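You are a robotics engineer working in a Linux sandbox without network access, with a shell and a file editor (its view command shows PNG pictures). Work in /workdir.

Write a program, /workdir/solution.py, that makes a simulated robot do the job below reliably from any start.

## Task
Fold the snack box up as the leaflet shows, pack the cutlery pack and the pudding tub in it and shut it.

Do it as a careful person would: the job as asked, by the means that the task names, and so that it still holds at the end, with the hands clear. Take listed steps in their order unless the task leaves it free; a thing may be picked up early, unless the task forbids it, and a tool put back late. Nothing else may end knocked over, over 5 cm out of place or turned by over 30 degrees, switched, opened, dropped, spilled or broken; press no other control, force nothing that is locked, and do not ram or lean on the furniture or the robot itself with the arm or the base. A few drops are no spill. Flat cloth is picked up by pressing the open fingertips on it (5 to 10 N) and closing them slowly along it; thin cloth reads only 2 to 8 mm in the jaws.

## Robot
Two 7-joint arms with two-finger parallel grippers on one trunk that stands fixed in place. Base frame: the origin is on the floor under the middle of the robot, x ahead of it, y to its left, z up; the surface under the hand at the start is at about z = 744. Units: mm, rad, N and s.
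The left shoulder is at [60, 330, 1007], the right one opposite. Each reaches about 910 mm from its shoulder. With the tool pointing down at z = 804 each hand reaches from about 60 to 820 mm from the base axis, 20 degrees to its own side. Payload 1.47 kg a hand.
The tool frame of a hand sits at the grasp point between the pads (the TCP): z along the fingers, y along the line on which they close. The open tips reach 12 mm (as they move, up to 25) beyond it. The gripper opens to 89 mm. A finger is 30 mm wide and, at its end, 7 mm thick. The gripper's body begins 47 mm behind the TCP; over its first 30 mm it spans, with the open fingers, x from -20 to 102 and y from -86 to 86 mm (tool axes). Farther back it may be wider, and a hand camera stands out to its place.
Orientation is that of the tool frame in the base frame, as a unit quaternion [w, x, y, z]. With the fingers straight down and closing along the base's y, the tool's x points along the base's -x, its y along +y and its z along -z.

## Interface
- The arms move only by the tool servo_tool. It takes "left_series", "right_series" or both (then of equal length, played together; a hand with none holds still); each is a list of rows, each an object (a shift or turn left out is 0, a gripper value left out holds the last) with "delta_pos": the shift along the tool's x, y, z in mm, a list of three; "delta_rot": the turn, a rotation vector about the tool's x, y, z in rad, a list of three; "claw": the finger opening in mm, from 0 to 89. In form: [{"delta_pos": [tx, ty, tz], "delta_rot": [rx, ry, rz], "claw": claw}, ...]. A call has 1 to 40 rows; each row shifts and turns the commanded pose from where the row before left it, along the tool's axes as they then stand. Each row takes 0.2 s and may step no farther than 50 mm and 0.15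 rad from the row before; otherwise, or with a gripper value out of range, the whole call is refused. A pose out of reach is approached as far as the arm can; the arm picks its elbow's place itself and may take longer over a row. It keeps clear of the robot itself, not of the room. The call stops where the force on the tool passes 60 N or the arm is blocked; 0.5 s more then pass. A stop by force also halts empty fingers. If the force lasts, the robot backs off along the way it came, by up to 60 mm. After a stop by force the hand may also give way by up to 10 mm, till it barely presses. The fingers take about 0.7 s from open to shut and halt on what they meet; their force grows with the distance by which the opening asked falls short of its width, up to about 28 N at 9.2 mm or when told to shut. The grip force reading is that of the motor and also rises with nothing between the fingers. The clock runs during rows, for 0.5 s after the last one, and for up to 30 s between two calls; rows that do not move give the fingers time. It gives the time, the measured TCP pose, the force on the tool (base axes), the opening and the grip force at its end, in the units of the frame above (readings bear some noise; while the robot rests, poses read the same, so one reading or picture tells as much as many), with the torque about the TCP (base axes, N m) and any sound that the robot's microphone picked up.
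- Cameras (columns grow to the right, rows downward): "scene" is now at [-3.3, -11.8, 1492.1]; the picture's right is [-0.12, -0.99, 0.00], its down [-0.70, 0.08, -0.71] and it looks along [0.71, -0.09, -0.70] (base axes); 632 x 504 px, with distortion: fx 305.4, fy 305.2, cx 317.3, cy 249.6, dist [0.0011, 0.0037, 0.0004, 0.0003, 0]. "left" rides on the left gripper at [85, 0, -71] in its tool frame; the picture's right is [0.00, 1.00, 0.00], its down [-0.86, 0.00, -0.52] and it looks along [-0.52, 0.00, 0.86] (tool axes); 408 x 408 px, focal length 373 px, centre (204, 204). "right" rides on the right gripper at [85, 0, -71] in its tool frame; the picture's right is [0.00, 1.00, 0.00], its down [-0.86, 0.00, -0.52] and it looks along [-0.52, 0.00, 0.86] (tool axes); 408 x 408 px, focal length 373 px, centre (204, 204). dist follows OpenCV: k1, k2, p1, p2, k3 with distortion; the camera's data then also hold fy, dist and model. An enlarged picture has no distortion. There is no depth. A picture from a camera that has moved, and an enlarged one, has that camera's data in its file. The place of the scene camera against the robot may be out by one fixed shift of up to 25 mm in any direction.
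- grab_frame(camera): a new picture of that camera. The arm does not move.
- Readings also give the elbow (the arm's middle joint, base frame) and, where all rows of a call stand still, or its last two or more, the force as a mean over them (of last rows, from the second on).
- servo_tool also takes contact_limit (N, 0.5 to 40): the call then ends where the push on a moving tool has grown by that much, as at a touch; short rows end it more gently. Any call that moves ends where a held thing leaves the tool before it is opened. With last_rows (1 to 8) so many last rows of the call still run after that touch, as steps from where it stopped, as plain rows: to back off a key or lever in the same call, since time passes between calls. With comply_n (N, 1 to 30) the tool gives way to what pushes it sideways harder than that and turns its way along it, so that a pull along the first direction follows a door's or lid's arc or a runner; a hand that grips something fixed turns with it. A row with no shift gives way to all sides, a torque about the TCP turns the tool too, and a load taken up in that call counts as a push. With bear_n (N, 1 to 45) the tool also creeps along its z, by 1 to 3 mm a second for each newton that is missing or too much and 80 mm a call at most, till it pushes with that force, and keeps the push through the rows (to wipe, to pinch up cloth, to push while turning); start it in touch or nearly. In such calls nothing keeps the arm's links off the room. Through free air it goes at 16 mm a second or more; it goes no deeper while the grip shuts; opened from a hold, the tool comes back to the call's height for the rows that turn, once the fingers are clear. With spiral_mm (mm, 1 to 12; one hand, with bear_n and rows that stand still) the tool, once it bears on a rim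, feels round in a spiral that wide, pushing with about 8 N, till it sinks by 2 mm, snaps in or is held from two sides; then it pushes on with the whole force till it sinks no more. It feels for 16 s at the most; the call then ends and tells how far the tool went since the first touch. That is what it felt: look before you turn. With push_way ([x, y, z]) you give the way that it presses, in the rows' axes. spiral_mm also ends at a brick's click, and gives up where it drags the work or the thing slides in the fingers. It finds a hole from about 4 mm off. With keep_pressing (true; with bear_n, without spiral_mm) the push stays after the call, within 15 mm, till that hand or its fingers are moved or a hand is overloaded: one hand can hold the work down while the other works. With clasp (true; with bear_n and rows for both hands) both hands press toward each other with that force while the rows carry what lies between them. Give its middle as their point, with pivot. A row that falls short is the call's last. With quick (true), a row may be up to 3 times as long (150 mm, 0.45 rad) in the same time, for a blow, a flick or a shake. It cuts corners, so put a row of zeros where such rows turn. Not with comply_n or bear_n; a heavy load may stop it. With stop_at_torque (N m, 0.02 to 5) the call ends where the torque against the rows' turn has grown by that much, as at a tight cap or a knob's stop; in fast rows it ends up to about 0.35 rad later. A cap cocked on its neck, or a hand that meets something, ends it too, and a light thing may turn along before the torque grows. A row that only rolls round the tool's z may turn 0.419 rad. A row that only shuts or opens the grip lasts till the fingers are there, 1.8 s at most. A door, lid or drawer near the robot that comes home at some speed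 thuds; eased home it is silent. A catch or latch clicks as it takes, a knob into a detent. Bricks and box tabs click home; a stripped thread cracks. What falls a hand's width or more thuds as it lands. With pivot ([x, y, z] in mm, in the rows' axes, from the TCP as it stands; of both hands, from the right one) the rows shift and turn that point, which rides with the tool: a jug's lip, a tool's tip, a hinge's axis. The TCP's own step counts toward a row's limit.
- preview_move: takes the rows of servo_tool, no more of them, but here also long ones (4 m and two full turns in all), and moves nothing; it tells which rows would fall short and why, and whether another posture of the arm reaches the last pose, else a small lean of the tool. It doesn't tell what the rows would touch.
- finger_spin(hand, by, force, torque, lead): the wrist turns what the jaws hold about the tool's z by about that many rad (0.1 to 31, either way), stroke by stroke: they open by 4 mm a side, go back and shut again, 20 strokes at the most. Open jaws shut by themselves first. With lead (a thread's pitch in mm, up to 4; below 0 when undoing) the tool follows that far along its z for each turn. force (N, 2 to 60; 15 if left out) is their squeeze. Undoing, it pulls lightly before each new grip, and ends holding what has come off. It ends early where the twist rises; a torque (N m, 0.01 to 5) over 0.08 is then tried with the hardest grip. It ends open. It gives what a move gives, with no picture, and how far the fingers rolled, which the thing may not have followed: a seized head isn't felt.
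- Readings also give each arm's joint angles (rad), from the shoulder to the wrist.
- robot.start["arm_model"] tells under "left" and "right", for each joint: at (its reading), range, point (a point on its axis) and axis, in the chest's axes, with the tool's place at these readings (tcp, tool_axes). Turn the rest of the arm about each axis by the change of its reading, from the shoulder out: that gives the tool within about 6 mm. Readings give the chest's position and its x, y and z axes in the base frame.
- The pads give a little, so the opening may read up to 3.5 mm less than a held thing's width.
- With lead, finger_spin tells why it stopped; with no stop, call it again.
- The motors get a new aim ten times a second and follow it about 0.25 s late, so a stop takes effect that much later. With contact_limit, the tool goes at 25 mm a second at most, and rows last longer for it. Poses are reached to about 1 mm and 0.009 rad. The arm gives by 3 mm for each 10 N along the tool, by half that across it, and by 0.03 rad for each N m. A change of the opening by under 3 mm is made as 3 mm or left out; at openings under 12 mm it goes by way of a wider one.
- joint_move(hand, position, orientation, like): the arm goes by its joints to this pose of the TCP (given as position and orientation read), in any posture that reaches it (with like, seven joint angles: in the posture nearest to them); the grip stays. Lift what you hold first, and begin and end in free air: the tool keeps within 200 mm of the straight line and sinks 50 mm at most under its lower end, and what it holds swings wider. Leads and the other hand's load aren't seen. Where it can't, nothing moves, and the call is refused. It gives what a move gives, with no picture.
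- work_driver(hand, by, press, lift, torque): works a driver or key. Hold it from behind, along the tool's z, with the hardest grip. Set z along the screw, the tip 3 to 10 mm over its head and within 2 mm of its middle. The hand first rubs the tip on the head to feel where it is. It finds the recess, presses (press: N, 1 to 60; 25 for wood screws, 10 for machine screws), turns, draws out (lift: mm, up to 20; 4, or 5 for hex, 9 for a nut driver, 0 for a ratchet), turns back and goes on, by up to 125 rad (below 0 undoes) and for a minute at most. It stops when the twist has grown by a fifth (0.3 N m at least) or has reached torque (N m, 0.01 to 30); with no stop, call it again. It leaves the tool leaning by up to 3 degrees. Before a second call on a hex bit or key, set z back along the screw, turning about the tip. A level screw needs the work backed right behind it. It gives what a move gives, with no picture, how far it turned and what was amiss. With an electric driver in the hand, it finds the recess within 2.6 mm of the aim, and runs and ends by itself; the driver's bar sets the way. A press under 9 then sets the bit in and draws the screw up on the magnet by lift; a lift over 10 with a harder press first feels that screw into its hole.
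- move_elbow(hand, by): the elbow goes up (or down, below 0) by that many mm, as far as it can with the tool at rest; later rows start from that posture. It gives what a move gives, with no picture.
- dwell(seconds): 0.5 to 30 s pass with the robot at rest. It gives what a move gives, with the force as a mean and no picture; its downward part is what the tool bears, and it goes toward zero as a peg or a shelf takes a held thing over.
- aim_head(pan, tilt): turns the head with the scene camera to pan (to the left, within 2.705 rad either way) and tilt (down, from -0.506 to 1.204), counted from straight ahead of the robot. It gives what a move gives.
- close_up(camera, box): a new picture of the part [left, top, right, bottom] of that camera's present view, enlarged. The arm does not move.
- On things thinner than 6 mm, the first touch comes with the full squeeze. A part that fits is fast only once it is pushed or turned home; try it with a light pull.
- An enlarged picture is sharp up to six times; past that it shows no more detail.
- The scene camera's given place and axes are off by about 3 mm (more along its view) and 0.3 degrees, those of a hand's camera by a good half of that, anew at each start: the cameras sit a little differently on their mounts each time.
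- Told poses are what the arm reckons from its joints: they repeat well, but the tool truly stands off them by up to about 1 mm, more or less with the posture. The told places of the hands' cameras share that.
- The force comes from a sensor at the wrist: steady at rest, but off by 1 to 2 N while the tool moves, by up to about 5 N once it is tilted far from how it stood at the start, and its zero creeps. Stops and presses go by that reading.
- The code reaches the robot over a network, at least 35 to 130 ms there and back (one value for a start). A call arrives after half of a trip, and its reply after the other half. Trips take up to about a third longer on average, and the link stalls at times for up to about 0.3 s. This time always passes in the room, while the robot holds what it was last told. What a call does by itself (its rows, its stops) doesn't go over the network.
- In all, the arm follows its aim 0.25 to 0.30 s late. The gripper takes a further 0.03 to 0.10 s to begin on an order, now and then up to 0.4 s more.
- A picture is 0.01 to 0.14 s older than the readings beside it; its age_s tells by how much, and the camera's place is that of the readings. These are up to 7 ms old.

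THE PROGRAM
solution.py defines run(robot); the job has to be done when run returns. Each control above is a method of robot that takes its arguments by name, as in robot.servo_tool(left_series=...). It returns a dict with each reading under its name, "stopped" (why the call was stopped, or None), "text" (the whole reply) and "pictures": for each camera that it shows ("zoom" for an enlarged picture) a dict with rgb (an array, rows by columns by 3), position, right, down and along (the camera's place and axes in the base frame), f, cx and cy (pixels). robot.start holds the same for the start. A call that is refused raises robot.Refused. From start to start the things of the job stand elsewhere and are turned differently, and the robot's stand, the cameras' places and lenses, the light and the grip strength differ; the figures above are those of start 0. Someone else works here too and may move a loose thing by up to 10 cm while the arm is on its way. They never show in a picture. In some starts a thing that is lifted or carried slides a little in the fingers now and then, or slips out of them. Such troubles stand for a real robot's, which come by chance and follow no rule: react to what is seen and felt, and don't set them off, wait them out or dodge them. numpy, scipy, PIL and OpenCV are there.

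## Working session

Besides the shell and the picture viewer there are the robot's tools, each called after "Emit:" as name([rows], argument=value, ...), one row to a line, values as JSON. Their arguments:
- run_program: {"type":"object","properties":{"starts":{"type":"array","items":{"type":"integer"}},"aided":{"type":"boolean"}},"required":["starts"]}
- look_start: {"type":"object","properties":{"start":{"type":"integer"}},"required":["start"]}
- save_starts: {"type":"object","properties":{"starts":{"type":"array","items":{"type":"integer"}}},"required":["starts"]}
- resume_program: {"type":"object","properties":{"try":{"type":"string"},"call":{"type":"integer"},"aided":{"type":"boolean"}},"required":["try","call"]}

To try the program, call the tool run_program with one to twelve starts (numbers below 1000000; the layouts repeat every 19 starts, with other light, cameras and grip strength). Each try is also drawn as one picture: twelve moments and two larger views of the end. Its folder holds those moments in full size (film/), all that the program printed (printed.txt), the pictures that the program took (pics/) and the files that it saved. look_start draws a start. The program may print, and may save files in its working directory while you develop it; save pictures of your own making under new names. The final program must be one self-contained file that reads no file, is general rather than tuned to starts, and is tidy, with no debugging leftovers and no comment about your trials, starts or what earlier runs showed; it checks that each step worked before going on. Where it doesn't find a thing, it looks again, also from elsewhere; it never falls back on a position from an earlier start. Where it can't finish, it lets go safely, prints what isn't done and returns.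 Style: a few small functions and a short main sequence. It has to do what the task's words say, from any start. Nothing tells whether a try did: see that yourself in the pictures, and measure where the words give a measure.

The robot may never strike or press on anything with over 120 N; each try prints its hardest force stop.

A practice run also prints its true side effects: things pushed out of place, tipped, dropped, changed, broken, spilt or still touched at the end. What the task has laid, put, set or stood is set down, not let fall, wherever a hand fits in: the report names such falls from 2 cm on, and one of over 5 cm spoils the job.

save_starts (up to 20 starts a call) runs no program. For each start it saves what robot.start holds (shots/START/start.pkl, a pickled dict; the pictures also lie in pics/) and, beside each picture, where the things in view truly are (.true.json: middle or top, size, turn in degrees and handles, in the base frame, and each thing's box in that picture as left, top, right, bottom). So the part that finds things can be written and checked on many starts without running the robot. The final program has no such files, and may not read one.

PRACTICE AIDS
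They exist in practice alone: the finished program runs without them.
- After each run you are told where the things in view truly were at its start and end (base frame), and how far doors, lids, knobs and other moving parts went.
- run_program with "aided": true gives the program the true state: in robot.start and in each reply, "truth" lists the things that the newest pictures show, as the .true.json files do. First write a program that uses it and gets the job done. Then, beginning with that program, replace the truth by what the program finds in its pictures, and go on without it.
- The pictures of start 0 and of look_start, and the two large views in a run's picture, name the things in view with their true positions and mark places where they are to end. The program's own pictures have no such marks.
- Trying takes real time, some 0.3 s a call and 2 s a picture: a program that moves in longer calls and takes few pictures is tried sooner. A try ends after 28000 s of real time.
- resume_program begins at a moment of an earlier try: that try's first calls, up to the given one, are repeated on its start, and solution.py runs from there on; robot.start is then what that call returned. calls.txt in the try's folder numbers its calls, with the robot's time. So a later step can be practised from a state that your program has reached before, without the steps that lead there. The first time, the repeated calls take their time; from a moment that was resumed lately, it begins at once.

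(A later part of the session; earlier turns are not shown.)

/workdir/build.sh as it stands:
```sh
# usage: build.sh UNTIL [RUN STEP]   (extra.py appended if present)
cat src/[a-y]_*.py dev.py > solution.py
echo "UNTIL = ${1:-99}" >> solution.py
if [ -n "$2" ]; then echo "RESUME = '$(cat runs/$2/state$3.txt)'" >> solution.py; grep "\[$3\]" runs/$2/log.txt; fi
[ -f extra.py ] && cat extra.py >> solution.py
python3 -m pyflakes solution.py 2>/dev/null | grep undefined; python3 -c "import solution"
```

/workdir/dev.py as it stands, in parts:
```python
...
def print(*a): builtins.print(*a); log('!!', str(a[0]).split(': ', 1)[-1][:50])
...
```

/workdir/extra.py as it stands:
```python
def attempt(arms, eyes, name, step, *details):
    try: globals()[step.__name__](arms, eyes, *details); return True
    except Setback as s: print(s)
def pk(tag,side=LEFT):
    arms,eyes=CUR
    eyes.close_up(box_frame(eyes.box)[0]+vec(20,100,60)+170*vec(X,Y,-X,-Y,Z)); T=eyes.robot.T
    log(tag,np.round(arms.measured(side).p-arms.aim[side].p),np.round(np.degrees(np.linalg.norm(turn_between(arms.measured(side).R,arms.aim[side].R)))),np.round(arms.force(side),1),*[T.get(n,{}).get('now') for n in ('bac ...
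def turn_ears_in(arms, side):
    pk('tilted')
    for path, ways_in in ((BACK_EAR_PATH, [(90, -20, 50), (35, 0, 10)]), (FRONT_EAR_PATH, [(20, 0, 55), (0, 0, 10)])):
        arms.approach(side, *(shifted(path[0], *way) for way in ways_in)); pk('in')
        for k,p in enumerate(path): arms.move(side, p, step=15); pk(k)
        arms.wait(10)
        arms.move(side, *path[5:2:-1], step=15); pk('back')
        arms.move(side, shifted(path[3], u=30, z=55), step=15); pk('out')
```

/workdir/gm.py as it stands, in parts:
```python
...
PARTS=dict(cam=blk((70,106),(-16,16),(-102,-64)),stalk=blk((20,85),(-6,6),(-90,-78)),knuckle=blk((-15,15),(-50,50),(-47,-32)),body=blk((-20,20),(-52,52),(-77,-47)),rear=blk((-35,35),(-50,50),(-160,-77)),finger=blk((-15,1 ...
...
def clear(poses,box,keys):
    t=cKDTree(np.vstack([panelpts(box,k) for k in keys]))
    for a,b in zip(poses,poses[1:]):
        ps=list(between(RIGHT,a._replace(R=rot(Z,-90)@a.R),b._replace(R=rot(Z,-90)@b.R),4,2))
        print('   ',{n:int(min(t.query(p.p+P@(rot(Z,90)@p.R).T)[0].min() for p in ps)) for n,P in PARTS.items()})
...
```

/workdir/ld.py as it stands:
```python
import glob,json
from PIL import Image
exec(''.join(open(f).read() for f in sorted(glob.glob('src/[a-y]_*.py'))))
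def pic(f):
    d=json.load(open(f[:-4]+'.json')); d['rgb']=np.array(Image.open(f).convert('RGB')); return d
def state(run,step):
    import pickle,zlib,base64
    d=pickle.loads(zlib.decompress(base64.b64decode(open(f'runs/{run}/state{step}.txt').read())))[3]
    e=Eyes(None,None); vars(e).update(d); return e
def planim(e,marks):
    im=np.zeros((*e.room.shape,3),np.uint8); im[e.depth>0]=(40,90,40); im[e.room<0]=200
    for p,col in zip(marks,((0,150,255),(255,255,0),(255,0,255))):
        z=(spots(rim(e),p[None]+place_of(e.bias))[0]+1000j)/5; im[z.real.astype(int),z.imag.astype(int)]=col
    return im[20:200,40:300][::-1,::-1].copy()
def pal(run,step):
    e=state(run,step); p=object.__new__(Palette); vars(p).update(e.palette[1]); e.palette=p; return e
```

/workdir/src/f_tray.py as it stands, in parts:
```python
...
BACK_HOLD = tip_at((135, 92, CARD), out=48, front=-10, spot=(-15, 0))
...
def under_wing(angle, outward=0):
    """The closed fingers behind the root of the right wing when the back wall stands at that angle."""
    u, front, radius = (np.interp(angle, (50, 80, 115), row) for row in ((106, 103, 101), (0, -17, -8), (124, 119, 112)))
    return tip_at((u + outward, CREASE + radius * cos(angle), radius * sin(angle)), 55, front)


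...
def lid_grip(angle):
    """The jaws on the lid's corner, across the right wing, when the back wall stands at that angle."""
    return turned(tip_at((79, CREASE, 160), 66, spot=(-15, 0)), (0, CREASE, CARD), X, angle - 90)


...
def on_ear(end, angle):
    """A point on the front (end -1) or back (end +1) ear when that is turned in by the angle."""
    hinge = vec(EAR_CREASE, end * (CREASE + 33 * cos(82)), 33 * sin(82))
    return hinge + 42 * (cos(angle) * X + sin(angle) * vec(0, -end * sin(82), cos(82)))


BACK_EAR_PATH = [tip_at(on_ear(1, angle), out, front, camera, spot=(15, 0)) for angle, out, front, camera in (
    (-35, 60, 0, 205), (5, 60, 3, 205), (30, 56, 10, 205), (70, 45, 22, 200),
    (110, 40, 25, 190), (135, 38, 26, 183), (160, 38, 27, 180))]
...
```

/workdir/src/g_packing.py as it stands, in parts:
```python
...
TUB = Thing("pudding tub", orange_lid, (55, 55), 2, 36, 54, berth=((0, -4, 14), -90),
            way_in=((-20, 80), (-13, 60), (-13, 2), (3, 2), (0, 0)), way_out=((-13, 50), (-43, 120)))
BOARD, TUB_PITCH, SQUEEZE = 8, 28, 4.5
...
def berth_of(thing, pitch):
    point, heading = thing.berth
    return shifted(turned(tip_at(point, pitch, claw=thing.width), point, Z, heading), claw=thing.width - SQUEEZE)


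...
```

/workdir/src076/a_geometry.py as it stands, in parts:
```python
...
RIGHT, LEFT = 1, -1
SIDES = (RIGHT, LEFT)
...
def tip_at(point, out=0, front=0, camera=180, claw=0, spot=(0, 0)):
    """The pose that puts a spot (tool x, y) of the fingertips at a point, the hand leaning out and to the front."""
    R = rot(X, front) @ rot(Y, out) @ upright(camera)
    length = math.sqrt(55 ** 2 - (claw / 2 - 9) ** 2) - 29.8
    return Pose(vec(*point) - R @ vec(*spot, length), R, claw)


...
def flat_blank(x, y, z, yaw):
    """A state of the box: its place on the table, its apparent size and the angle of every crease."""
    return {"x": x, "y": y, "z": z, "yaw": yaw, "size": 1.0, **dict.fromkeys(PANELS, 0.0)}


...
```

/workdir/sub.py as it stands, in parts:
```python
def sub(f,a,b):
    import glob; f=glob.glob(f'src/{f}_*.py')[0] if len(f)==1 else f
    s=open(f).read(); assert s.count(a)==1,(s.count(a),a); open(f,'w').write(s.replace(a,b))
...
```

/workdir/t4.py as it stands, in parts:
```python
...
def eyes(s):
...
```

```bash
cd /workdir && cat src/e_*.py src/f_*.py
```

```text
# ---------------------------------------------------------------- laying the blank out

AHEAD = box_frame(flat_blank(400, -165, ROUGH_TABLE_Z, -90))
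ASIDE = {RIGHT: tip_at((200, -560, 1000), out=20, front=5, camera=0, claw=30),
         LEFT: tip_at((275, 205, 870), out=20, front=-5, camera=0, claw=30)}
NOTCHES = vec((165, 70, 1), (165, -70, -1), (133, 131, 0))  # u, v and the way along v in which a notch is open


def clear_view(arms):
    for side in SIDES:
        arms.take_posture(side, ASIDE[side])


def survey(arms, eyes):
    clear_view(arms)
    for pan in (-0.25, -0.7, 0.2):
        arms.call("aim_head", pan=pan, tilt=0.9)
        if eyes.survey(ROUGH_TABLE_Z):
            return
    raise Setback("the blank is not in view")


def spots(points, places):
    """Points of the box frame for each of many places (x, y, yaw), as complex numbers."""
    return places[:, :2] @ [[1], [1j]] + np.exp(1j * np.radians(places[:, 2:])) * (points[:, :2] @ [1, 1j])


def sample(eyes, plan, points, places):
    """The values of a map of the table under the points, for each place."""
    cells = (spots(points, places + place_of(eyes.bias)) - complex(*GRID[0, 0])) / CELL
    return map_coordinates(plan, [cells.real, cells.imag], order=1, mode="nearest")


def rim(eyes):
    """Points along the edges of all panels as they now stand, in the box frame."""
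    shapes = outlines({**eyes.box, **dict.fromkeys(PLACE, 0)}).values()
    return np.vstack([np.linspace(a, b, 6) for shape in shapes for a, b in zip(shape, np.roll(shape, 1, 0))])


def clearance(eyes):
    """How far each point of the blank's rim now is from other things."""
    return sample(eyes, eyes.room, rim(eyes), place_of(eyes.box)[None])[0]


def excess(value):
    return np.maximum(value, 0)


def clash(eyes, points, places, margin=35):
    """A penalty for lying close to other things or too far over the table's edge."""
    room = sample(eyes, eyes.room, points, places).min(1)
    depth = sample(eyes, eyes.depth, PANELS["base"].outline, places).min(1)
    return 3 * excess(8 - room) + excess(margin - room) ** 2 / 60 + 3 * excess(10 - depth)


def distance_to(shoulder, points):
    return np.abs(points - complex(*shoulder[:2]))


def strain(poses, places):
    """A penalty for wrists that would be too far from their shoulders or too near the robot."""
    cost = 0
    for side, pose in poses:
        u, v, z = drawn_back(pose, WRIST).p
        wrist = spots(vec((side * u, v)), places)[:, 0]
        own, other = distance_to(SHOULDER[side], wrist), distance_to(SHOULDER[-side], wrist)
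        reach = np.hypot(own, ROUGH_TABLE_Z + z - SHOULDER[side][2])
        cost += sum(excess(value) ** 2 for value in (reach - 685, 215 - own, 240 - other, 165 - wrist.real)) / 60
    return cost


def jut(eyes, places):
    """How far the front wall juts out over the table's edge where it is lifted."""
    return -sample(eyes, eyes.depth, vec((-70, -120)), places)[:, 0]


def edge_strain(places):
    return strain(((LEFT, at_front_wall(0, 70, 8, 22)), (RIGHT, BASE_HOLD)), places)


def at_edge(eyes, places):
    """The cost of places for raising the front wall.

    Parts of the blank that touch another thing are moved as little as possible, as it may ride along.
    """
    points, gaps = rim(eyes), clearance(eyes)
    travel = np.abs(spots(points, places) - spots(points, place_of(eyes.box)[None]))
    return (0.02 * np.abs(places[:, 1] + 170) + 0.1 * np.abs(places[:, 2] + 98) + (jut(eyes, places) - 30) ** 2 / 20
            + 0.02 * travel.mean(1) + 0.12 * (travel * (gaps < 8)).max(1)
            + edge_strain(places) + clash(eyes, points[gaps > 30], places))


def in_reach(eyes, places):
    """The cost of places for the folds that are still to come."""
    either_hand = ON_WALL, PINCH, BACK_EAR_PATH[0], front_grip(8), at_side_wall(50, 48)
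    poses = [(RIGHT, lid_grip(80)), *itertools.product(SIDES, either_hand)]
    poses += [(LEFT, berth_of(TUB, TUB_PITCH))] if eyes.box["back"] else [(LEFT, BACK_HOLD), (RIGHT, under_wing(9)), (RIGHT, lid_grip(62))]
    depth = sample(eyes, eyes.depth, vec((-100, -CREASE), (100, -CREASE), (-204, 30)), places).min(1)
    return (0.03 * np.linalg.norm(places[:, :2] - (510, -170), axis=1) + 0.3 * np.abs(places[:, 2] + 98)
            + excess(60 - depth) ** 2 / 60 + strain(poses, places) + clash(eyes, rim(eyes), places, 45))


def route(eyes, goal):
    """Closely spaced places that lead the blank to the goal, bent away from other things like an elastic band."""
    start = place_of(eyes.box)
    places = np.linspace(start, goal, 1 + math.ceil(np.abs((goal - start) / (25, 25, 7)).max()))
    swerves = vec(*itertools.product(range(-20, 21, 2), range(-20, 21, 2), [0]))
    free_rim = rim(eyes)[clearance(eyes) > 30]
    for _, k in itertools.product(range(15), range(1, len(places) - 1)):
        options = (places[k - 1] + places[k + 1]) / 2 + swerves
        places[k] = options[(clash(eyes, free_rim, options, 45) + (swerves ** 2).sum(1) / 12).argmin()]
    travel = np.append(0, np.linalg.norm(np.diff(places, axis=0) * (1, 1, 3), axis=1).cumsum())
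    marks = np.linspace(0, travel[-1], 2 + int(travel[-1] / 4))
    return np.column_stack([np.interp(marks, travel, column) for column in places.T])


def lean_to_reach(distance):
    return math.degrees(math.asin(np.clip((distance - 695) / 235, 0, 0.7)))


def fingertip_track(side, track, z):
    """Base-frame poses of the closed fingers along a track on the table, leaning toward the shoulder."""
    def pose(point):
        way = SHOULDER[side] - point
        lean = np.interp(np.linalg.norm(way[:2]), (400, 600, 810, 860), (12, 30, 30, 45))
        return turned(tip_at(point, lean, spot=(-15, 0)), point, Z, bearing(way))

    return [pose(vec(point.real, point.imag, z)) for point in track]


def feel_table(arms, eyes):
    arms.frame, track = AHEAD, spots(vec((0, 0)), place_of(eyes.box)[None])[0]
    pose = arms.to_box(RIGHT, *fingertip_track(RIGHT, track, eyes.box["z"] + CARD))
    arms.approach(RIGHT, shifted(pose, z=130), shifted(pose, z=26))
    require(arms.feel_way(RIGHT, shifted(pose, z=-28), step=1.5), "the table was not felt")
    z = eyes.box["z"] + arms.pose(RIGHT).p[2] - pose.p[2]
    arms.move(RIGHT, shifted(pose, z=140))
    arms.take_posture(RIGHT, ASIDE[RIGHT])
    eyes.survey(z)
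    calibrate(arms, eyes)


def choose_notches(eyes, places):
    """A notch in the blank's rim for each hand, from which it can push the blank through the places."""
    def cost(side, notch):
        track, depth, open_way = spots(notch, places), sample(eyes, eyes.depth, notch, places), notch[0, 2]
        own, other = distance_to(SHOULDER[side], track), distance_to(SHOULDER[-side], track)
        moves = np.diff(spots(vec((120 * side, 0)), places)[:, 0]) / np.exp(1j * np.radians(places[1:, 2]))
        return ((excess(moves.imag * open_way).sum() if open_way else 15)
                + 2 * excess(own.max() - 790) + excess(350 - own.min()) + 2 * excess(330 - other.min())
                + 10 * excess(15 - depth[0, 0]) + 3 * excess(10 - depth.min())
                + 3 * excess(40 - sample(eyes, eyes.room, notch, places).min()))

    pairs = (vec(right, left * (-1, 1, 1)) for right, left in itertools.product(NOTCHES, repeat=2))
    return min(pairs, key=lambda pair: sum(map(cost, SIDES, pair[:, None]))
               + excess(150 - np.diff(spots(pair, places)).imag.min()))


def drag(arms, eyes, places):
    """Slides the blank through the places, caged between two fingertips that bear on the table."""
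    arms.frame, series = AHEAD, {}
    for side, track in zip(SIDES, spots(choose_notches(eyes, places), places).T):
        overrun = track[-1] + vec(4, 7, 10) * np.exp(1j * np.angle(track[-1] - track[-2]))
        poses = fingertip_track(side, np.append(track, overrun), eyes.box["z"])
        arms.take_posture(side, shifted(poses[0], z=140))
        arms.press(side, arms.to_box(side, poses[0]), 11)
        series[side] = [shifted(pose, z=arms.aim[side].p[2] - poses[0].p[2]) for pose in poses]
    stopped = arms.play(series)
    require(not stopped, stopped)
    arms.play({side: [shifted(series[side][-1], z=z) for z in (6, 15, 50, 95, 140)] for side in SIDES})
    clear_view(arms)


def overview(arms, eyes):
    clear_view(arms)
    eyes.look()
    eyes.map_table()


def best_place(eyes, cost):
    places = vec(*itertools.product(range(280, 641, 6), range(-460, 21, 15), range(-120, -69, 5)))
    return places[cost(eyes, places).argmin()]


def slide_to_edge(arms, eyes):
    overview(arms, eyes)
    goal = best_place(eyes, at_edge)
    for tries in range(4):
        here = place_of(eyes.box)[None]
        at_ease = edge_strain(here) < edge_strain(goal[None]) + 5 + 10 * tries ** 2
        if at_ease and 17 < jut(eyes, here) < 70 and (np.abs(goal - here) < (40, 40, 10)).all():
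            return get_ready(arms, eyes)
        drag(arms, eyes, route(eyes, goal))
        eyes.box.update(zip(PLACE, goal))
        eyes.look()
    raise Setback("the blank does not follow the fingers")


def get_ready(arms, eyes):
    calibrate(arms, eyes)
    arms.frame = box_frame(eyes.box)
    for side in SIDES:
        arms.take_posture(side, arms.to_base(side, arms.parking(side)))


def calibrate(arms, eyes):
    """Measures the scene camera's error against a hand camera, whose own error cancels between opposite views."""
    arms.frame, fits = box_frame({**eyes.box, "yaw": -90}), []
    for camera in (180, 0):
        arms.approach(RIGHT, tip_at((115 * cos(camera), 30, 250), camera=camera, claw=89))
        fits.append(eyes.fit(eyes.box, *eyes.hand_evidence(RIGHT)))
    arms.take_posture(RIGHT, ASIDE[RIGHT])
    require(np.abs(place_of(fits[0]) - place_of(fits[1])).max() < 15, "the blank moved while it was measured")
    seen = eyes.fit(eyes.biased(eyes.box, 1), *eyes.scene_evidence(), size=0.03)
    seen.update(zip("xyz", eyes.scene.position + (box_frame(seen)[0] - eyes.scene.position) / seen["size"]))
    eyes.box.update({key: (fits[0][key] + fits[1][key]) / 2 for key in PLACE})
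    eyes.bias = {key: seen[key] - eyes.box[key] for key in eyes.bias}

# ---------------------------------------------------------------- folding the tray

def front_grip(lean):
    return turned(tip_at((42, -CREASE, 20), out=30), (0, -CREASE, 0), X, lean)


def take_front_wall(arms, side, lean):
    grip = front_grip(lean)
    arms.approach(side, shifted(grip, u=30, v=-10, z=130, claw=40), shifted(grip, z=60, claw=40))
    arms.move(side, shifted(grip, claw=40), step=15)
    require(0.8 < arms.grip(side, 0) < 5, "the front wall is not in the jaws")


def free_front_wall(arms, side):
    arms.grip(side, 26)
    arms.park(side, shifted(front_grip(3), z=55, claw=26), shifted(front_grip(3), u=30, v=-15, z=130, claw=26))


def hold_board(arms, eyes):
    """Holds the board down with the left hand, on the bare part between the pack and the tub."""
    (middle, direction), (tub, _) = (search_table(arms, eyes, thing) for thing in (PACK, TUB))
    across = rot(Z, direction) @ Y
    x, y, _ = middle + 55 * np.sign((tub - middle) @ across) * across
    pose, = fingertip_track(LEFT, [complex(x, y)], eyes.box["z"] + BOARD)
    arms.take_posture(LEFT, shifted(pose, z=140))
    arms.press(LEFT, arms.to_box(LEFT, pose), 4)


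def tow(arms, eyes):
    """Slides the blank by its standing front wall to where both hands can work on it best."""
    grips = []
    take_front_wall(arms, RIGHT, 6)
    for place in route(eyes, best_place(eyes, in_reach))[::-3][::-1]:
        eyes.box.update(zip(PLACE, place))
        arms.frame = box_frame(eyes.box)
        grips.append(arms.to_base(RIGHT, front_grip(6)))
    arms.move(RIGHT, *(arms.to_box(RIGHT, grip) for grip in grips), step=15, turn=4)
    free_front_wall(arms, RIGHT)
    require(np.abs(place_of(eyes.box) - place_of(eyes.look())).max() < 15, "the blank did not follow the hand")


def bring_in_reach(arms, eyes):
    overview(arms, eyes)
    pinned = clearance(eyes).min() < 5
    if pinned:
        hold_board(arms, eyes)
    arms.park(RIGHT)
    tow(arms, eyes)
    if pinned:
        arms.lift_off(LEFT)
    clear_view(arms)
    eyes.look()
    get_ready(arms, eyes)


def at_front_wall(angle, radius, lean, past=0):
    """The side of the closed fingers against the front wall, with the tips reaching past that point."""
    point = 70, -CREASE - radius * cos(angle), radius * sin(angle)
    return drawn_back(tip_at(point, 18, lean, camera=90, spot=(15, 0)), -past)


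def spread_hold(u, v, turn):
    """Both fingertips wide apart on the card, so that it can neither slide nor swivel."""
    return turned(tip_at((u, v, CARD), out=38, claw=74, spot=(-15, 0)), (u, v, 0), Z, turn)


BASE_HOLD = spread_hold(0, 68, 12)


def fold_front_wall(arms, eyes):
    """Lifts the front wall where it juts out over the table's edge, and bends it well past upright."""
    slide_to_edge(arms, eyes)
    arms.press(RIGHT, BASE_HOLD, 15)
    start = at_front_wall(0, 70, 8, 22)
    path = [at_front_wall(*point) for point in (
        (0, 56.5, 8, 22), (10, 56.5, 9, 21), (22, 56, 10, 20), (35, 55, 12, 17), (55, 51, 15, 8),
        (80, 45, 18), (100, 45, 20), (120, 45, 22), (135, 45, 24), (149, 45, 25))]
    arms.approach(LEFT, shifted(start, u=40, z=110), shifted(start, z=40))
    arms.move(LEFT, start, *path, step=6)
    arms.wait(10)
    arms.move(LEFT, *path[:4:-1], at_front_wall(65, 45, 16), step=8)
    arms.park(LEFT, at_front_wall(70, 110, 12))
    arms.lift_off(RIGHT)
    require(eyes.look("front")["front"] > 52, "the front wall does not stand")
    eyes.settle(84, "front")


BACK_HOLD = tip_at((135, 92, CARD), out=48, front=-10, spot=(-15, 0))


def start_back_wall(arms, eyes):
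    """Breaks the back crease by swinging the base up while the back wall is held down."""
    if eyes.look("base")["base"] < 15:
        take_front_wall(arms, RIGHT, 6)
        arms.press(LEFT, BACK_HOLD, 9)
        swing = [turned(front_grip(6 + 0.4 * angle), (0, CREASE, 0), X, -angle) for angle in range(0, 81, 10)]
        arms.move(RIGHT, *swing, step=20)
        arms.wait(3)
        arms.move(RIGHT, *swing[:2:-1], step=20)
        arms.grip(RIGHT, 30)
        arms.park(RIGHT, drawn_back(swing[3], 80, claw=30))
        arms.lift_off(LEFT)
    require(eyes.look("base")["base"] > 15, "the back crease has sprung flat")


def under_wing(angle, outward=0):
    """The closed fingers behind the root of the right wing when the back wall stands at that angle."""
    u, front, radius = (np.interp(angle, (50, 80, 115), row) for row in ((106, 103, 101), (0, -17, -8), (124, 119, 112)))
    return tip_at((u + outward, CREASE + radius * cos(angle), radius * sin(angle)), 55, front)


def lift_lid(arms):
    arms.approach(RIGHT, shifted(under_wing(9, 75), v=-20, z=90), under_wing(9, 65))
    arms.move(RIGHT, *map(under_wing, (9, 20, 35, 50, 65, 80, 95, 110, 118)), step=20)
    arms.wait(3)
    arms.move(RIGHT, under_wing(100), under_wing(80), under_wing(62, 8), step=8)
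    arms.park(RIGHT, under_wing(55, 110))


def lid_grip(angle):
    """The jaws on the lid's corner, across the right wing, when the back wall stands at that angle."""
    return turned(tip_at((79, CREASE, 160), 66, spot=(-15, 0)), (0, CREASE, CARD), X, angle - 90)


def fold_back_wall(arms, eyes):
    """Lifts the lid until the back wall stands by itself, then bends that well past upright."""
    arms.press(LEFT, spread_hold(199, 8, -33), 22)
    eyes.settle(0, "base")
    if eyes.box["back"] < 55:
        lift_lid(arms)
    angle = eyes.look("back")["back"]
    require(angle > 50, "the back wall sank down again")
    start = shifted(lid_grip(angle), claw=64)
    arms.approach(RIGHT, shifted(start, u=90, v=-10, z=25), drawn_back(start, 50))
    arms.move(RIGHT, start, shifted(lid_grip(angle + 5), claw=30), step=15)
    require(0.8 < arms.grip(RIGHT, 0) < 6, "the lid is not in the jaws")
    swing = [lid_grip(step) for step in range(92, 153, 10)]
    arms.move(RIGHT, *swing, step=15)
    arms.wait(20)
    arms.move(RIGHT, *swing[::-1], step=15)
    arms.move(RIGHT, *(shifted(lid_grip(90), claw=claw) for claw in range(14, 57, 6)))
    arms.park(RIGHT, drawn_back(lid_grip(90), 90, claw=56))
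    arms.lift_off(LEFT)
    require(eyes.look("back")["back"] > 80, "the back wall does not stand")


def on_ear(end, angle):
    """A point on the front (end -1) or back (end +1) ear when that is turned in by the angle."""
    hinge = vec(EAR_CREASE, end * (CREASE + 33 * cos(82)), 33 * sin(82))
    return hinge + 42 * (cos(angle) * X + sin(angle) * vec(0, -end * sin(82), cos(82)))


BACK_EAR_PATH = [tip_at(on_ear(1, angle), out, front, camera, spot=(15, 0)) for angle, out, front, camera in (
    (-35, 60, 0, 205), (5, 60, 3, 205), (30, 56, 10, 205), (70, 45, 22, 200),
    (110, 40, 25, 190), (135, 38, 26, 183), (160, 38, 27, 180))]
FRONT_EAR_PATH = [tip_at(on_ear(-1, angle), 38, spot=(15, 0)) for angle in (-50, 10, 40, 70, 100, 125, 149)]


def turn_ears_in(arms, side):
    for path, ways_in in ((BACK_EAR_PATH, [(90, -20, 50), (35, 0, 10)]), (FRONT_EAR_PATH, [(20, 0, 55), (0, 0, 10)])):
        arms.approach(side, *(shifted(path[0], *way) for way in ways_in))
        arms.move(side, *path, step=15)
        arms.wait(10)
        arms.move(side, *path[5:2:-1], shifted(path[3], u=30, z=55), step=15)


def at_side_wall(angle, out, radius=107):
    return tip_at((SIDE_CREASE + radius * cos(angle), -18, radius * sin(angle)), out, 20, 90)


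def raise_side(arms, eyes, side):
    """Turns the ears in and breaks the side crease, while the other hand tips this side off the table."""
    take_front_wall(arms, -side, 8)
    level, edge, tilt = arms.frame, vec(152 if eyes.box["outer", -side] < 20 else 101, 0, 0), 15
    arms.move(-side, turned(front_grip(8), edge, Y, tilt), step=10, turn=3)
    Q = rot(Y, -side * tilt)
    arms.frame = level[0] + level[1] @ (Q @ edge - edge) * side, level[1] @ Q
    turn_ears_in(arms, side)
    under = at_side_wall(-14, 58, 114)
    arms.move(side, shifted(under, u=50, z=90), shifted(under, u=45, z=20), shifted(under, u=40), under, step=25)
    path = [at_side_wall(*point) for point in ((5, 54), (20, 50), (35, 48), (50, 48), (65, 48), (83, 48))]
    arms.move(side, *path, step=15)
    arms.wait(10)
    arms.move(side, path[4], at_side_wall(40, 50), shifted(at_side_wall(35, 50), u=55, z=40), step=20)
    arms.frame = level
    arms.park(side)
    arms.move(-side, front_grip(8), front_grip(3), step=10, turn=3)
    free_front_wall(arms, -side)
    eyes.settle(90, ("front ear", side))
    box = eyes.look(("outer", side), ("back ear", side))
    require(box["outer", side] > 30 and box["back ear", side] > 60, "the ears or the side wall sprang back")
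    eyes.settle(90, ("back ear", side))


def straighten_back_wall(arms, eyes):
    """Nudges the back wall upright by the lid's corner, so that its ears lie below the side wall's top."""
    def rear_pad(angle, gap=0):
        return tip_at((85, CREASE + 148 * cos(angle) + gap, 148 * sin(angle)), 60, -12, claw=64, spot=(-15, 32))

    push, angle = 91, eyes.box["back"]
    for _ in range(3):
        start, end = rear_pad(angle, 36), rear_pad(88, 32)
        arms.approach(RIGHT, shifted(start, u=110, z=50), shifted(start, u=40, z=25))
        arms.move(RIGHT, start, *map(rear_pad, np.linspace(angle, push, 4)), step=8)
        arms.wait(5)
        arms.move(RIGHT, end, step=4)
        arms.park(RIGHT, shifted(end, u=110, z=50))
        angle = eyes.glance()["back"]
        if angle > 86:
            return
        push += min(89 - angle, 6)
    require(angle > 80, "the back wall leans back")


def inner_finger(u, z, claw=45):
    return tip_at((u, -18, z), 0, 20, 90, claw, (0, -claw / 2))


def stand_up(arms, side):
    """Stands the straight side wall up and bends its upper half over the ears."""
    start = at_side_wall(33, 25)
    arms.approach(side, shifted(start, u=50, z=90), shifted(start, u=35))
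    arms.move(side, start, at_side_wall(50, 18), at_side_wall(65, 5), at_side_wall(72, 0), step=20)
    arms.move(side, *map(inner_finger, (133, 110, 85, 68, 60), (100, 104, 103, 90, 72)), step=12)


def stand_up_again(arms, side):
    """Stands up a side wall that has sprung open, and presses its top strip flat with the upper finger."""
    def lower_finger(u, z, out=66, front=0, claw=24, yaw=-25):
        return turned(tip_at((u, -30, z), out, front, 90, claw, (-15, claw / 2)), (u, -30, z), Z, yaw)

    arms.approach(side, lower_finger(225, 130), lower_finger(175, 40))
    arms.move(side, *map(lower_finger, (135, 120, 98, 97, 95), (40, 46, 49, 42, 31)), step=5)
    arms.wait(10)
    way_over = lower_finger(101, 49), lower_finger(104, 46, 35, 20, 70, -15), lower_finger(105, 49, 15, 20, 48, -5)
    arms.move(side, *way_over, step=5, turn=4)


def roll_down(arms, side):
    zero = arms.force(side)
    for point in ((60, 60), (60, 50), (63, 35, 41), (68, 22, 36), (79, 20, 24), (90, 20, 13)):
        arms.move(side, inner_finger(*point), step=3)
        require((arms.force(side) - zero)[2] < 12, "the inner wall is caught")


PINCH = tip_at((98.4, -18, 22.5), 0, 20, 90)
ON_WALL = turned(tip_at((96, -5, WALL + CARD), front=20, camera=0, spot=(-15, 0)), (96, -5, 0), Z, 25)
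ON_WALL = turned(shifted(ON_WALL, u=-9), (96, 0, WALL), Y, -4)


def pinch_wall(arms, side):
    """Pinches the double wall flat and eases off, so that its tabs drop into their slots."""
    arms.move(side, shifted(PINCH, claw=13), step=1)
    for _ in range(7):
        if arms.grip(side, 0) < 7.5:
            break
        arms.grip(side, 18)
    arms.grip(side, 9)
    arms.grip(side, 30)
    arms.move(side, drawn_back(PINCH, 90, claw=30), step=15)


def press_tabs_home(arms, side):
    arms.move(side, shifted(ON_WALL, u=70, v=-50, z=90))
    arms.press(side, ON_WALL, 25, done=lambda: arms.clicks)
    arms.lift_off(side)
    require(arms.clicks, "the tabs did not click")


def roll_side(arms, eyes, side):
    take_front_wall(arms, -side, 3)
    if side == RIGHT:
        straighten_back_wall(arms, eyes)
    (stand_up_again if eyes.box["inner", side] else stand_up)(arms, side)
    roll_down(arms, side)
    eyes.settle(55, ("top", side), ("inner", side))
    pinch_wall(arms, side)
    press_tabs_home(arms, side)
    free_front_wall(arms, -side)
    arms.clicks, eyes.box["back"] = 0, 88
    eyes.settle(90, "front", ("outer", side), ("top", side), ("inner", side))
    eyes.look()
```

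```bash
cd /workdir && cat src/g_*.py src/h_*.py src/i_*.py
```

```text
# ---------------------------------------------------------------- packing

Thing = namedtuple("Thing", "name mark mark_size mark_gaps height width berth way_in way_out")
PACK = Thing("cutlery pack", blue_lettering, (8, 121), 16, 17, 32, berth=((0, -11, 10), 0),
             way_in=((-15, 85), (0, 60), (0, 0)), way_out=((0, 60), (-15, 110)))
TUB = Thing("pudding tub", orange_lid, (55, 55), 2, 36, 54, berth=((0, -4, 14), -90),
            way_in=((-20, 80), (-13, 60), (-13, 2), (3, 2), (0, 0)), way_out=((-13, 50), (-43, 120)))
BOARD, TUB_PITCH, SQUEEZE = 8, 28, 4.5
TRAY_HOLD = tip_at((97, -15, WALL + CARD), 7, 25, camera=0, spot=(-15, 0))


def search_table(arms, eyes, thing):
    """Goes over the table in enlarged pictures, again with the hands elsewhere if they hide the thing."""
    for raised in (False, True):
        for side in SIDES:
            high = arms.to_base(side, shifted(arms.parking(side), u=-100, v=-30, z=120))
            arms.take_posture(side, high if raised else ASIDE[side])
        for u, v in itertools.product((-350, -550, -150, 300), (130, -70, 330)):
            found = eyes.spot(thing, arms.frame[0] + arms.frame[1] @ vec(u, v, 0), 190, BOARD + thing.height)
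            if found:
                return found
    raise Setback(f"the {thing.name} is not in view")


def grip_on(arms, side, thing, top, direction):
    """The pose that grips a thing low down and across its width, and how far the hand leans along the thing."""
    to_shoulder = (SHOULDER[side] - top)[:2]
    distance, box_distance = np.linalg.norm(to_shoulder), np.linalg.norm((SHOULDER[side] - arms.frame[0])[:2])
    if thing is TUB:
        pitch, roll, point, skew = TUB_PITCH, 0, top - vec(4, 0, 24), -120 * side * (distance < 500)
    else:
        lean, skew = lean_to_reach(distance), wrap(direction - bearing(to_shoulder), 180)
        pitch, roll = max(lean * cos(skew), lean_to_reach(box_distance)), lean * sin(skew)
        point = top - Z * min(11.5, 15 - 23 * abs(sin(roll)))
    pose = turned(tip_at(point, pitch, roll, claw=thing.width), top, Z, bearing(to_shoulder) + skew)
    return arms.to_box(side, pose), pitch


def berth_of(thing, pitch):
    point, heading = thing.berth
    return shifted(turned(tip_at(point, pitch, claw=thing.width), point, Z, heading), claw=thing.width - SQUEEZE)


def holds(arms, side, thing):
    return -3 < arms.pose(side).claw - thing.width < 5


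def beside_box(pose):
    return shifted(pose, u=max(0, 290 - pose.p[0]))


def pick_up(arms, eyes, thing):
    found = search_table(arms, eyes, thing)
    side = RIGHT if (found[0] - arms.frame[0]) @ arms.frame[1][:, 0] > 0 else LEFT
    grip, pitch = grip_on(arms, side, thing, *found)
    wide = thing.width + 32
    arms.take_posture(-side, ASIDE[-side])
    arms.park(side)
    arms.approach(side, beside_box(shifted(grip, z=170, claw=wide)), shifted(grip, z=170, claw=wide))
    found = find_mark(eyes.picture(NAME[side]), eyes.palette, thing, found[0][2])
    require(found, f"the {thing.name} is not under the hand")
    grip, pitch = grip_on(arms, side, thing, *found)
    arms.approach(side, shifted(grip, z=thing.height + 8, claw=wide))
    arms.feel_way(side, shifted(grip, claw=wide))
    require(arms.pose(side).p[2] < grip.p[2] + 3, f"a finger landed on the {thing.name}")
    arms.grip(side, thing.width - SQUEEZE)
    require(holds(arms, side, thing), f"the {thing.name} is not in the jaws")
    return side, pitch


def place_in_box(arms, eyes, thing):
    """Where a thing lies in the tray (u, v), or None."""
    found = eyes.spot(thing, arms.frame[0], 130, CARD + thing.height)
    if found:
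        u, v, _ = (found[0] - arms.frame[0]) @ arms.frame[1]
        if abs(u) < 85 and abs(v) < 52:
            return u, v
    return None


def carry_in(arms, eyes, side, thing, berth):
    way_in = [shifted(berth, v=v, z=z) for v, z in thing.way_in]
    lifted = shifted(arms.pose(side), z=45, claw=berth.claw)
    arms.move(side, lifted, step=15)
    arms.move(side, beside_box(lifted), shifted(way_in[0], u=270, v=-30, z=-35), step=25)
    eyes.look()
    arms.move(side, shifted(way_in[0], u=200, v=-20), way_in[0], step=25)
    require(holds(arms, side, thing), f"the {thing.name} slipped out")
    arms.feel_way(side, *way_in[1:])
    require(arms.pose(side).p[2] < berth.p[2] + 8, f"the {thing.name} is caught on the way in")


def put_back(arms, side, grip):
    clear, lifted = shifted(arms.pose(side), z=110 - arms.pose(side).p[2], claw=grip.claw), shifted(grip, z=45)
    arms.move(side, clear, beside_box(clear), beside_box(lifted), lifted, step=20)
    arms.feel_way(side, grip)


def pack(arms, eyes, thing):
    if place_in_box(arms, eyes, thing):
        return
    side, pitch = pick_up(arms, eyes, thing)
    grip, berth, free = arms.aim[side], berth_of(thing, pitch), thing.width * 1.27
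    try:
        carry_in(arms, eyes, side, thing, berth)
    except Setback:
        if holds(arms, side, thing):
            put_back(arms, side, arms.to_box(side, grip))
        raise
    arms.grip(side, free)
    way_out = [shifted(berth, v=v, z=z, claw=free) for v, z in thing.way_out]
    arms.move(side, *way_out, shifted(way_out[-1], u=270, v=-20), step=25)
    for side in SIDES:
        arms.park(side)
    eyes.look()
    require(place_in_box(arms, eyes, thing), f"the {thing.name} is not seen in the box")


def make_room(arms, eyes):
    """Pushes the cutlery pack to the back wall, so that the tub fits in front of it."""
    path = [tip_at((8, v, 11), 12, lean, camera=0, spot=(15, 0)) for v, lean in ((-41, -3), (-10, 0), (14, 11))]
    arms.press(LEFT, TRAY_HOLD, 8)
    arms.approach(RIGHT, shifted(path[0], u=200, z=130), shifted(path[0], z=110), shifted(path[0], z=60))
    arms.feel_way(RIGHT, path[0])
    require(arms.pose(RIGHT).p[2] < path[0].p[2] + 4, "there is no gap in front of the cutlery pack")
    arms.feel_way(RIGHT, *path[1:])
    arms.park(RIGHT, path[1], shifted(path[1], z=110), shifted(path[0], u=200, z=130))
    arms.lift_off(LEFT)
    eyes.look()
    place = place_in_box(arms, eyes, PACK)
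    require(place and place[1] > 28, "the cutlery pack is not at the back")


# ---------------------------------------------------------------- the lid

LID_V = 61


def fold_flap(arms, eyes):
    """Breaks the flap's crease only so far that its spring will still hold the lid shut."""
    eyes.settle(90, "back")
    take_front_wall(arms, LEFT, 1)
    grip = tip_at((66, LID_V + 1, 208), out=76, camera=0)
    roll = [turned(grip, (0, LID_V + 1, WALL + LID), X, angle) for angle in range(0, 111, 10)]
    arms.approach(RIGHT, drawn_back(grip, 110, claw=60), drawn_back(grip, 50, claw=60))
    arms.move(RIGHT, shifted(grip, claw=60), step=20)
    require(0.8 < arms.grip(RIGHT, 0) < 5, "the flap is not in the jaws")
    arms.move(RIGHT, *roll)
    arms.wait(4)
    arms.move(RIGHT, *roll[:5:-1])
    arms.grip(RIGHT, 20)
    arms.park(RIGHT, drawn_back(roll[6], 120, claw=20))
    free_front_wall(arms, LEFT)
    require(eyes.check("flap")["flap"] > 35, "the flap is not folded")


def fold_wing(arms, eyes, side):
    """Sweeps the wing round with one finger while the other stays behind the lid."""
    def front_finger(u, ahead):
        claw = max(0, ahead + 3)
        return tip_at((u, LID_V - ahead + claw / 2, 128), out=60, claw=claw, spot=(15, 0))

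    take_front_wall(arms, -side, 1)
    path = [front_finger(*point) for point in (
        (137, -22), (137, 4), (130, 22), (112, 33), (94, 38), (78, 37), (67, 30), (60, 20), (59, 11))]
    arms.approach(side, shifted(path[0], u=70, z=40), shifted(path[0], u=30, z=10))
    arms.move(side, *path, step=7)
    arms.wait(10)
    arms.move(side, *path[7:3:-1], step=6)
    arms.park(side, shifted(path[4], u=80, z=35))
    free_front_wall(arms, -side)
    require(eyes.check(("wing", side))["wing", side] > 55, "the wing is not folded in")


def on_lid(lid, radius):
    return vec(-20, CREASE, WALL + 0.5) + rot(X, lid) @ vec(0, CARD / 2, radius)


def astride(lid, flap, along, lean, slack=0):
    """The open jaws with the front fingertip on the flap and the rear one on the lid."""
    tip, across, normal = on_lid(lid, LID + 0.7) + along * rot(X, lid + flap) @ Z, rot(X, lean) @ Y, rot(X, lid) @ Y
    claw = (on_lid(lid, 0) - tip) @ normal / (across @ normal) + slack
    return tip_at(tip + claw / 2 * across, 22, lean, 0, claw, (15, 0))


def open_lid(arms):
    """Swings a half-shut lid upright again, with the fingers under its flap."""
    hook = [tip_at(on_lid(angle, 128) + 80 * X, out=70) for angle in range(74, -7, -8)]
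    arms.approach(RIGHT, shifted(hook[0], u=130, z=40), shifted(hook[0], u=70))
    arms.move(RIGHT, *hook, step=12)
    arms.wait(5)
    arms.move(RIGHT, *hook[:4:-1], step=8)
    arms.park(RIGHT, shifted(hook[5], u=110))


def rear_finger(lid, lean=0):
    return tip_at(on_lid(lid, 80) - 32 * rot(X, lean) @ Y, 22, lean, 0, 64, (15, 0))


def tuck_flap_in(arms):
    """Brings the lid down with the flap squeezed toward it, so that the flap passes behind the front wall."""
    path = [astride(*point) for point in ((0, 52, 34, 0, 24), (0, 62, 36, 0, 22), (2, 88, 39, 0, 18), (20, 98, 40, 3, 10),
                                          (35, 108, 40, 8, 3), (45, 112, 40, 12), (56, 115, 38, 18), (63, 115, 36, 20),
                                          (69, 113, 33, 20), (72, 110, 27, 14), (76, 104, 20, 7))]
    arms.approach(RIGHT, shifted(path[0], u=170, z=70), shifted(path[0], z=60), shifted(path[0], z=35))
    zero = arms.force(RIGHT)
    arms.move(RIGHT, *path[:3], step=6)
    for pose in *path[3:], rear_finger(82, 5):
        arms.move(RIGHT, pose, step=5)
        require((arms.force(RIGHT) - zero)[2] < 11, "the lid is caught")


def lid_angle(arms, eyes):
    """How far the lid is down, as the right hand's camera sees it from the side."""
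    arms.approach(RIGHT, tip_at((170, 0, 190), 25, camera=0, claw=89))
    eyes.settle(90, "lid", "flap", ("wing", RIGHT), ("wing", LEFT))
    return eyes.fit(eyes.box, *eyes.hand_evidence(RIGHT), ["lid"], lid=8)["lid"]


def firm_right_tabs(arms):
    arms.press(RIGHT, TRAY_HOLD, 12)
    arms.lift_off(RIGHT)


def shut_lid(arms, eyes):
    lid = eyes.check("lid", "flap")["lid"]
    arms.press(LEFT, TRAY_HOLD, 12)
    firm_right_tabs(arms)
    if lid < 62:
        if lid > 22:
            open_lid(arms)
        tuck_flap_in(arms)
    else:
        arms.approach(RIGHT, shifted(rear_finger(80), z=90))
    arms.move(RIGHT, rear_finger(87), rear_finger(95), step=2.5)
    arms.wait(15)
    arms.move(RIGHT, rear_finger(84), step=1.5)
    arms.move(RIGHT, shifted(rear_finger(84), u=40, z=110))
    firm_right_tabs(arms)
    arms.lift_off(LEFT)
    lid = lid_angle(arms, eyes)
    arms.park(RIGHT)
    require(lid > 84, "the lid is not shut")



# ---------------------------------------------------------------- the job

STEPS = (
    ("find the blank", survey),
    ("find the table's height", feel_table),
    ("raise the front wall", fold_front_wall),
    ("slide the blank within easy reach", bring_in_reach),
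    ("break the back crease", start_back_wall),
    ("raise the back wall", fold_back_wall),
    ("slide the blank in front of the robot", tow),
    ("turn the left ears in", raise_side, LEFT),
    ("turn the right ears in", raise_side, RIGHT),
    ("lock the right wall", roll_side, RIGHT),
    ("lock the left wall", roll_side, LEFT),
    ("pack the cutlery pack", pack, PACK),
    ("make room for the tub", make_room),
    ("pack the pudding tub", pack, TUB),
    ("fold the tuck flap", fold_flap),
    ("fold the right wing", fold_wing, RIGHT),
    ("fold the left wing", fold_wing, LEFT),
    ("shut the lid", shut_lid),
)


def attempt(arms, eyes, name, step, *details):
    """Tries a step up to three times, letting go and looking again after each setback."""
    for earlier in range(3):
        try:
            if earlier and eyes.box:
                eyes.look()
            step(arms, eyes, *details)
            return True
        except (Setback, arms.robot.Refused) as setback:
            print(f"Trying to {name}: {setback}.")
            arms.let_go()
    return False


def run(robot):
    arms = Arms(robot, AHEAD)
    eyes = Eyes(robot, arms)
    for index, step in enumerate(STEPS):
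        if not attempt(arms, eyes, *step):
            print("Not done:", ", ".join(name for name, *_ in STEPS[index:]))
            return
    print("The snack box is folded, packed and shut.")
```

```bash
cd /workdir && cat t16.py && cat gm.py | head -60 && cat s.sh && cat sub.py
```

```text
from gm import *
def mk(rows): return [tip_at(on_ear(1, a), o, f, c, spot=(15, 0)) for a,o,f,c in rows]
new=mk(((-35, 62, 0, 205), (5, 62, 4, 206), (30, 58, 20, 212), (70, 47, 32, 208),(110, 40, 31, 194), (135, 38, 28, 184), (160, 38, 27, 180)))
for path in (BACK_EAR_PATH,new):
  for p in path:
    K=p.p+np.vstack([PARTS['knuckle'],PARTS['body']])@p.R.T; print(np.round(K[K[:,1].argmax()]),np.round(K[K[:,2].argmin()]),np.round(K[K[:,1].argmin()]),np.round(p.p+p.R@vec(-15,0,25)),np.round(drawn_back(p,WRIST).p))
  b=flat_blank(0,0,0,0); b['back']=92; clear(path[1:6],b,[('wing',RIGHT)])
from ld import *
from scipy.spatial import cKDTree
def blk(x,y,z): return vec(*itertools.product(*(np.linspace(a,b,2+int((b-a)/4)) for a,b in (x,y,z))))
PARTS=dict(cam=blk((70,106),(-16,16),(-102,-64)),stalk=blk((20,85),(-6,6),(-90,-78)),knuckle=blk((-15,15),(-50,50),(-47,-32)),body=blk((-20,20),(-52,52),(-77,-47)),rear=blk((-35,35),(-50,50),(-160,-77)),finger=blk((-15,15),(-14,14),(-20,20)))
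def panelpts(box,key):
    o=outlines(box)[key]; c=o.mean(0); r=np.vstack([np.linspace(a,b,30) for a,b in zip(o,np.roll(o,1,0))])
    return np.vstack([c+(r-c)*s for s in np.linspace(0,1,20)])
def clear(poses,box,keys):
    t=cKDTree(np.vstack([panelpts(box,k) for k in keys]))
    for a,b in zip(poses,poses[1:]):
        ps=list(between(RIGHT,a._replace(R=rot(Z,-90)@a.R),b._replace(R=rot(Z,-90)@b.R),4,2))
        print('   ',{n:int(min(t.query(p.p+P@(rot(Z,90)@p.R).T)[0].min() for p in ps)) for n,P in PARTS.items()})
if __name__=='__main__':
  for back in (84,92):
    b=flat_blank(0,0,0,0); b['back']=back; print(back); path=BACK_EAR_PATH
    clear([PARK,shifted(path[0],90,-20,50),shifted(path[0],35,0,10),*path[:5]],b,[('wing',RIGHT),'lid','flap'])
  print([np.round(p.p+p.R@vec(88,0,-83)) for p in path])
N=${1:-$(ls runs | tail -1 | cut -d_ -f1)}; for d in runs/${N}_*; do echo "== $d"; awk '/^#/{h=$1 $3} /!!|short#|stop#|END|GAVE|Error|lid seen|heard.*(thud|crack)/{ if($0 !~ /left the tool/) print h, substr($0,1,150)}' $d/log.txt; done
def sub(f,a,b):
    import glob; f=glob.glob(f'src/{f}_*.py')[0] if len(f)==1 else f
    s=open(f).read(); assert s.count(a)==1,(s.count(a),a); open(f,'w').write(s.replace(a,b))
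def redef(f,name,text):
    import glob,re; f=glob.glob(f'src/{f}_*.py')[0] if len(f)==1 else f
    s=open(f).read(); m=re.search(r'^( *)def %s\(.*\n((\1 .*|)\n)*'%name,s,re.M); old=m.group().rstrip('\n')
    open(f,'w').write(s.replace(old,text.strip('\n')))
```

```bash
cd /workdir && cat > t16.py <<'E'
from gm import *
def mk(rows): return [tip_at(on_ear(1, a), o, f, c, spot=(15, 0)) for a,o,f,c in rows]
new=mk(((-35, 60, 0, 205), (5, 60, 3, 205), (30, 56, 18, 210), (70, 46, 30, 206),(110, 40, 29, 192), (135, 38, 27, 183), (160, 38, 27, 180)))
for path in (BACK_EAR_PATH,new):
  for p in path:
    K=p.p+np.vstack([PARTS['knuckle'],PARTS['body']])@p.R.T; print(np.round(K[K[:,1].argmax()]),np.round(K[K[:,2].argmin()]),np.round(K[K[:,1].argmin()]))
  b=flat_blank(0,0,0,0); b['back']=92; clear(path[1:6],b,[('wing',RIGHT)])
E
python3 t16.py
```

```text
[226. 149.  72.] [206.  54.  16.] [229.  38.  65.]
[207. 120.  64.] [213.  28.  18.] [237.   8.  66.]
[200.  98.  78.] [209.  12.  22.] [229. -14.  69.]
[174.  65.  98.] [185. -13.  32.] [194. -46.  77.]
[136.  61.  88.] [150. -24.  36.] [152. -55.  84.]
[125.  68.  84.] [129. -20.  38.] [129. -49.  87.]
[117.  82.  81.] [117.  -7.  35.] [118. -35.  85.]
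    {'cam': 37, 'stalk': 55, 'knuckle': 39, 'body': 39, 'rear': 51, 'finger': 34}
    {'cam': 48, 'stalk': 63, 'knuckle': 5, 'body': 9, 'rear': 29, 'finger': 28}
    {'cam': 68, 'stalk': 59, 'knuckle': 0, 'body': 1, 'rear': 16, 'finger': 25}
    {'cam': 55, 'stalk': 52, 'knuckle': 0, 'body': 0, 'rear': 4, 'finger': 18}
[226. 149.  72.] [206.  54.  16.] [229.  38.  65.]
[207. 120.  64.] [213.  28.  18.] [237.   8.  66.]
[197.  91.  90.] [210.  19.  17.] [231. -15.  58.]
[157.  57.  98.] [187.  -6.  26.] [199. -47.  63.]
[135.  57.  92.] [151. -22.  33.] [154. -57.  78.]
[125.  67.  85.] [129. -21.  37.] [129. -50.  86.]
[117.  82.  81.] [117.  -7.  35.] [118. -35.  85.]
    {'cam': 37, 'stalk': 56, 'knuckle': 28, 'body': 31, 'rear': 49, 'finger': 32}
    {'cam': 63, 'stalk': 71, 'knuckle': 10, 'body': 16, 'rear': 40, 'finger': 27}
    {'cam': 76, 'stalk': 66, 'knuckle': 0, 'body': 3, 'rear': 20, 'finger': 25}
    {'cam': 57, 'stalk': 53, 'knuckle': 0, 'body': 0, 'rear': 5, 'finger': 18}
```

```bash
cd /workdir && python3 - <<'E'
from sub import *
sub('f','''    (-35, 60, 0, 205), (5, 60, 3, 205), (30, 56, 10, 205), (70, 45, 22, 200),
    (110, 40, 25, 190), (135, 38, 26, 183), (160, 38, 27, 180))]''','''    (-35, 60, 0, 205), (5, 60, 3, 205), (30, 56, 18, 210), (70, 46, 30, 206),
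    (110, 40, 29, 192), (135, 38, 27, 183), (160, 38, 27, 180))]''')
sub('e','''    poses = [(RIGHT, lid_grip(80)), *itertools.product(SIDES, either_hand)]
    poses += [(LEFT, berth_of(TUB, TUB_PITCH))] if eyes.box["back"] else [(LEFT, BACK_HOLD), (RIGHT, under_wing(9)), (RIGHT, lid_grip(62))]
''','''    poses = [(RIGHT, lid_grip(80)), *itertools.product(SIDES, either_hand)]
    if eyes.box["back"]:
        poses += [(LEFT, berth_of(TUB, TUB_PITCH))]
    else:
        poses += [(LEFT, BACK_HOLD), (RIGHT, under_wing(9)), (RIGHT, lid_grip(62))]
''')
E
rm -f extra.py; sh build.sh
```

```text
(no output)
```

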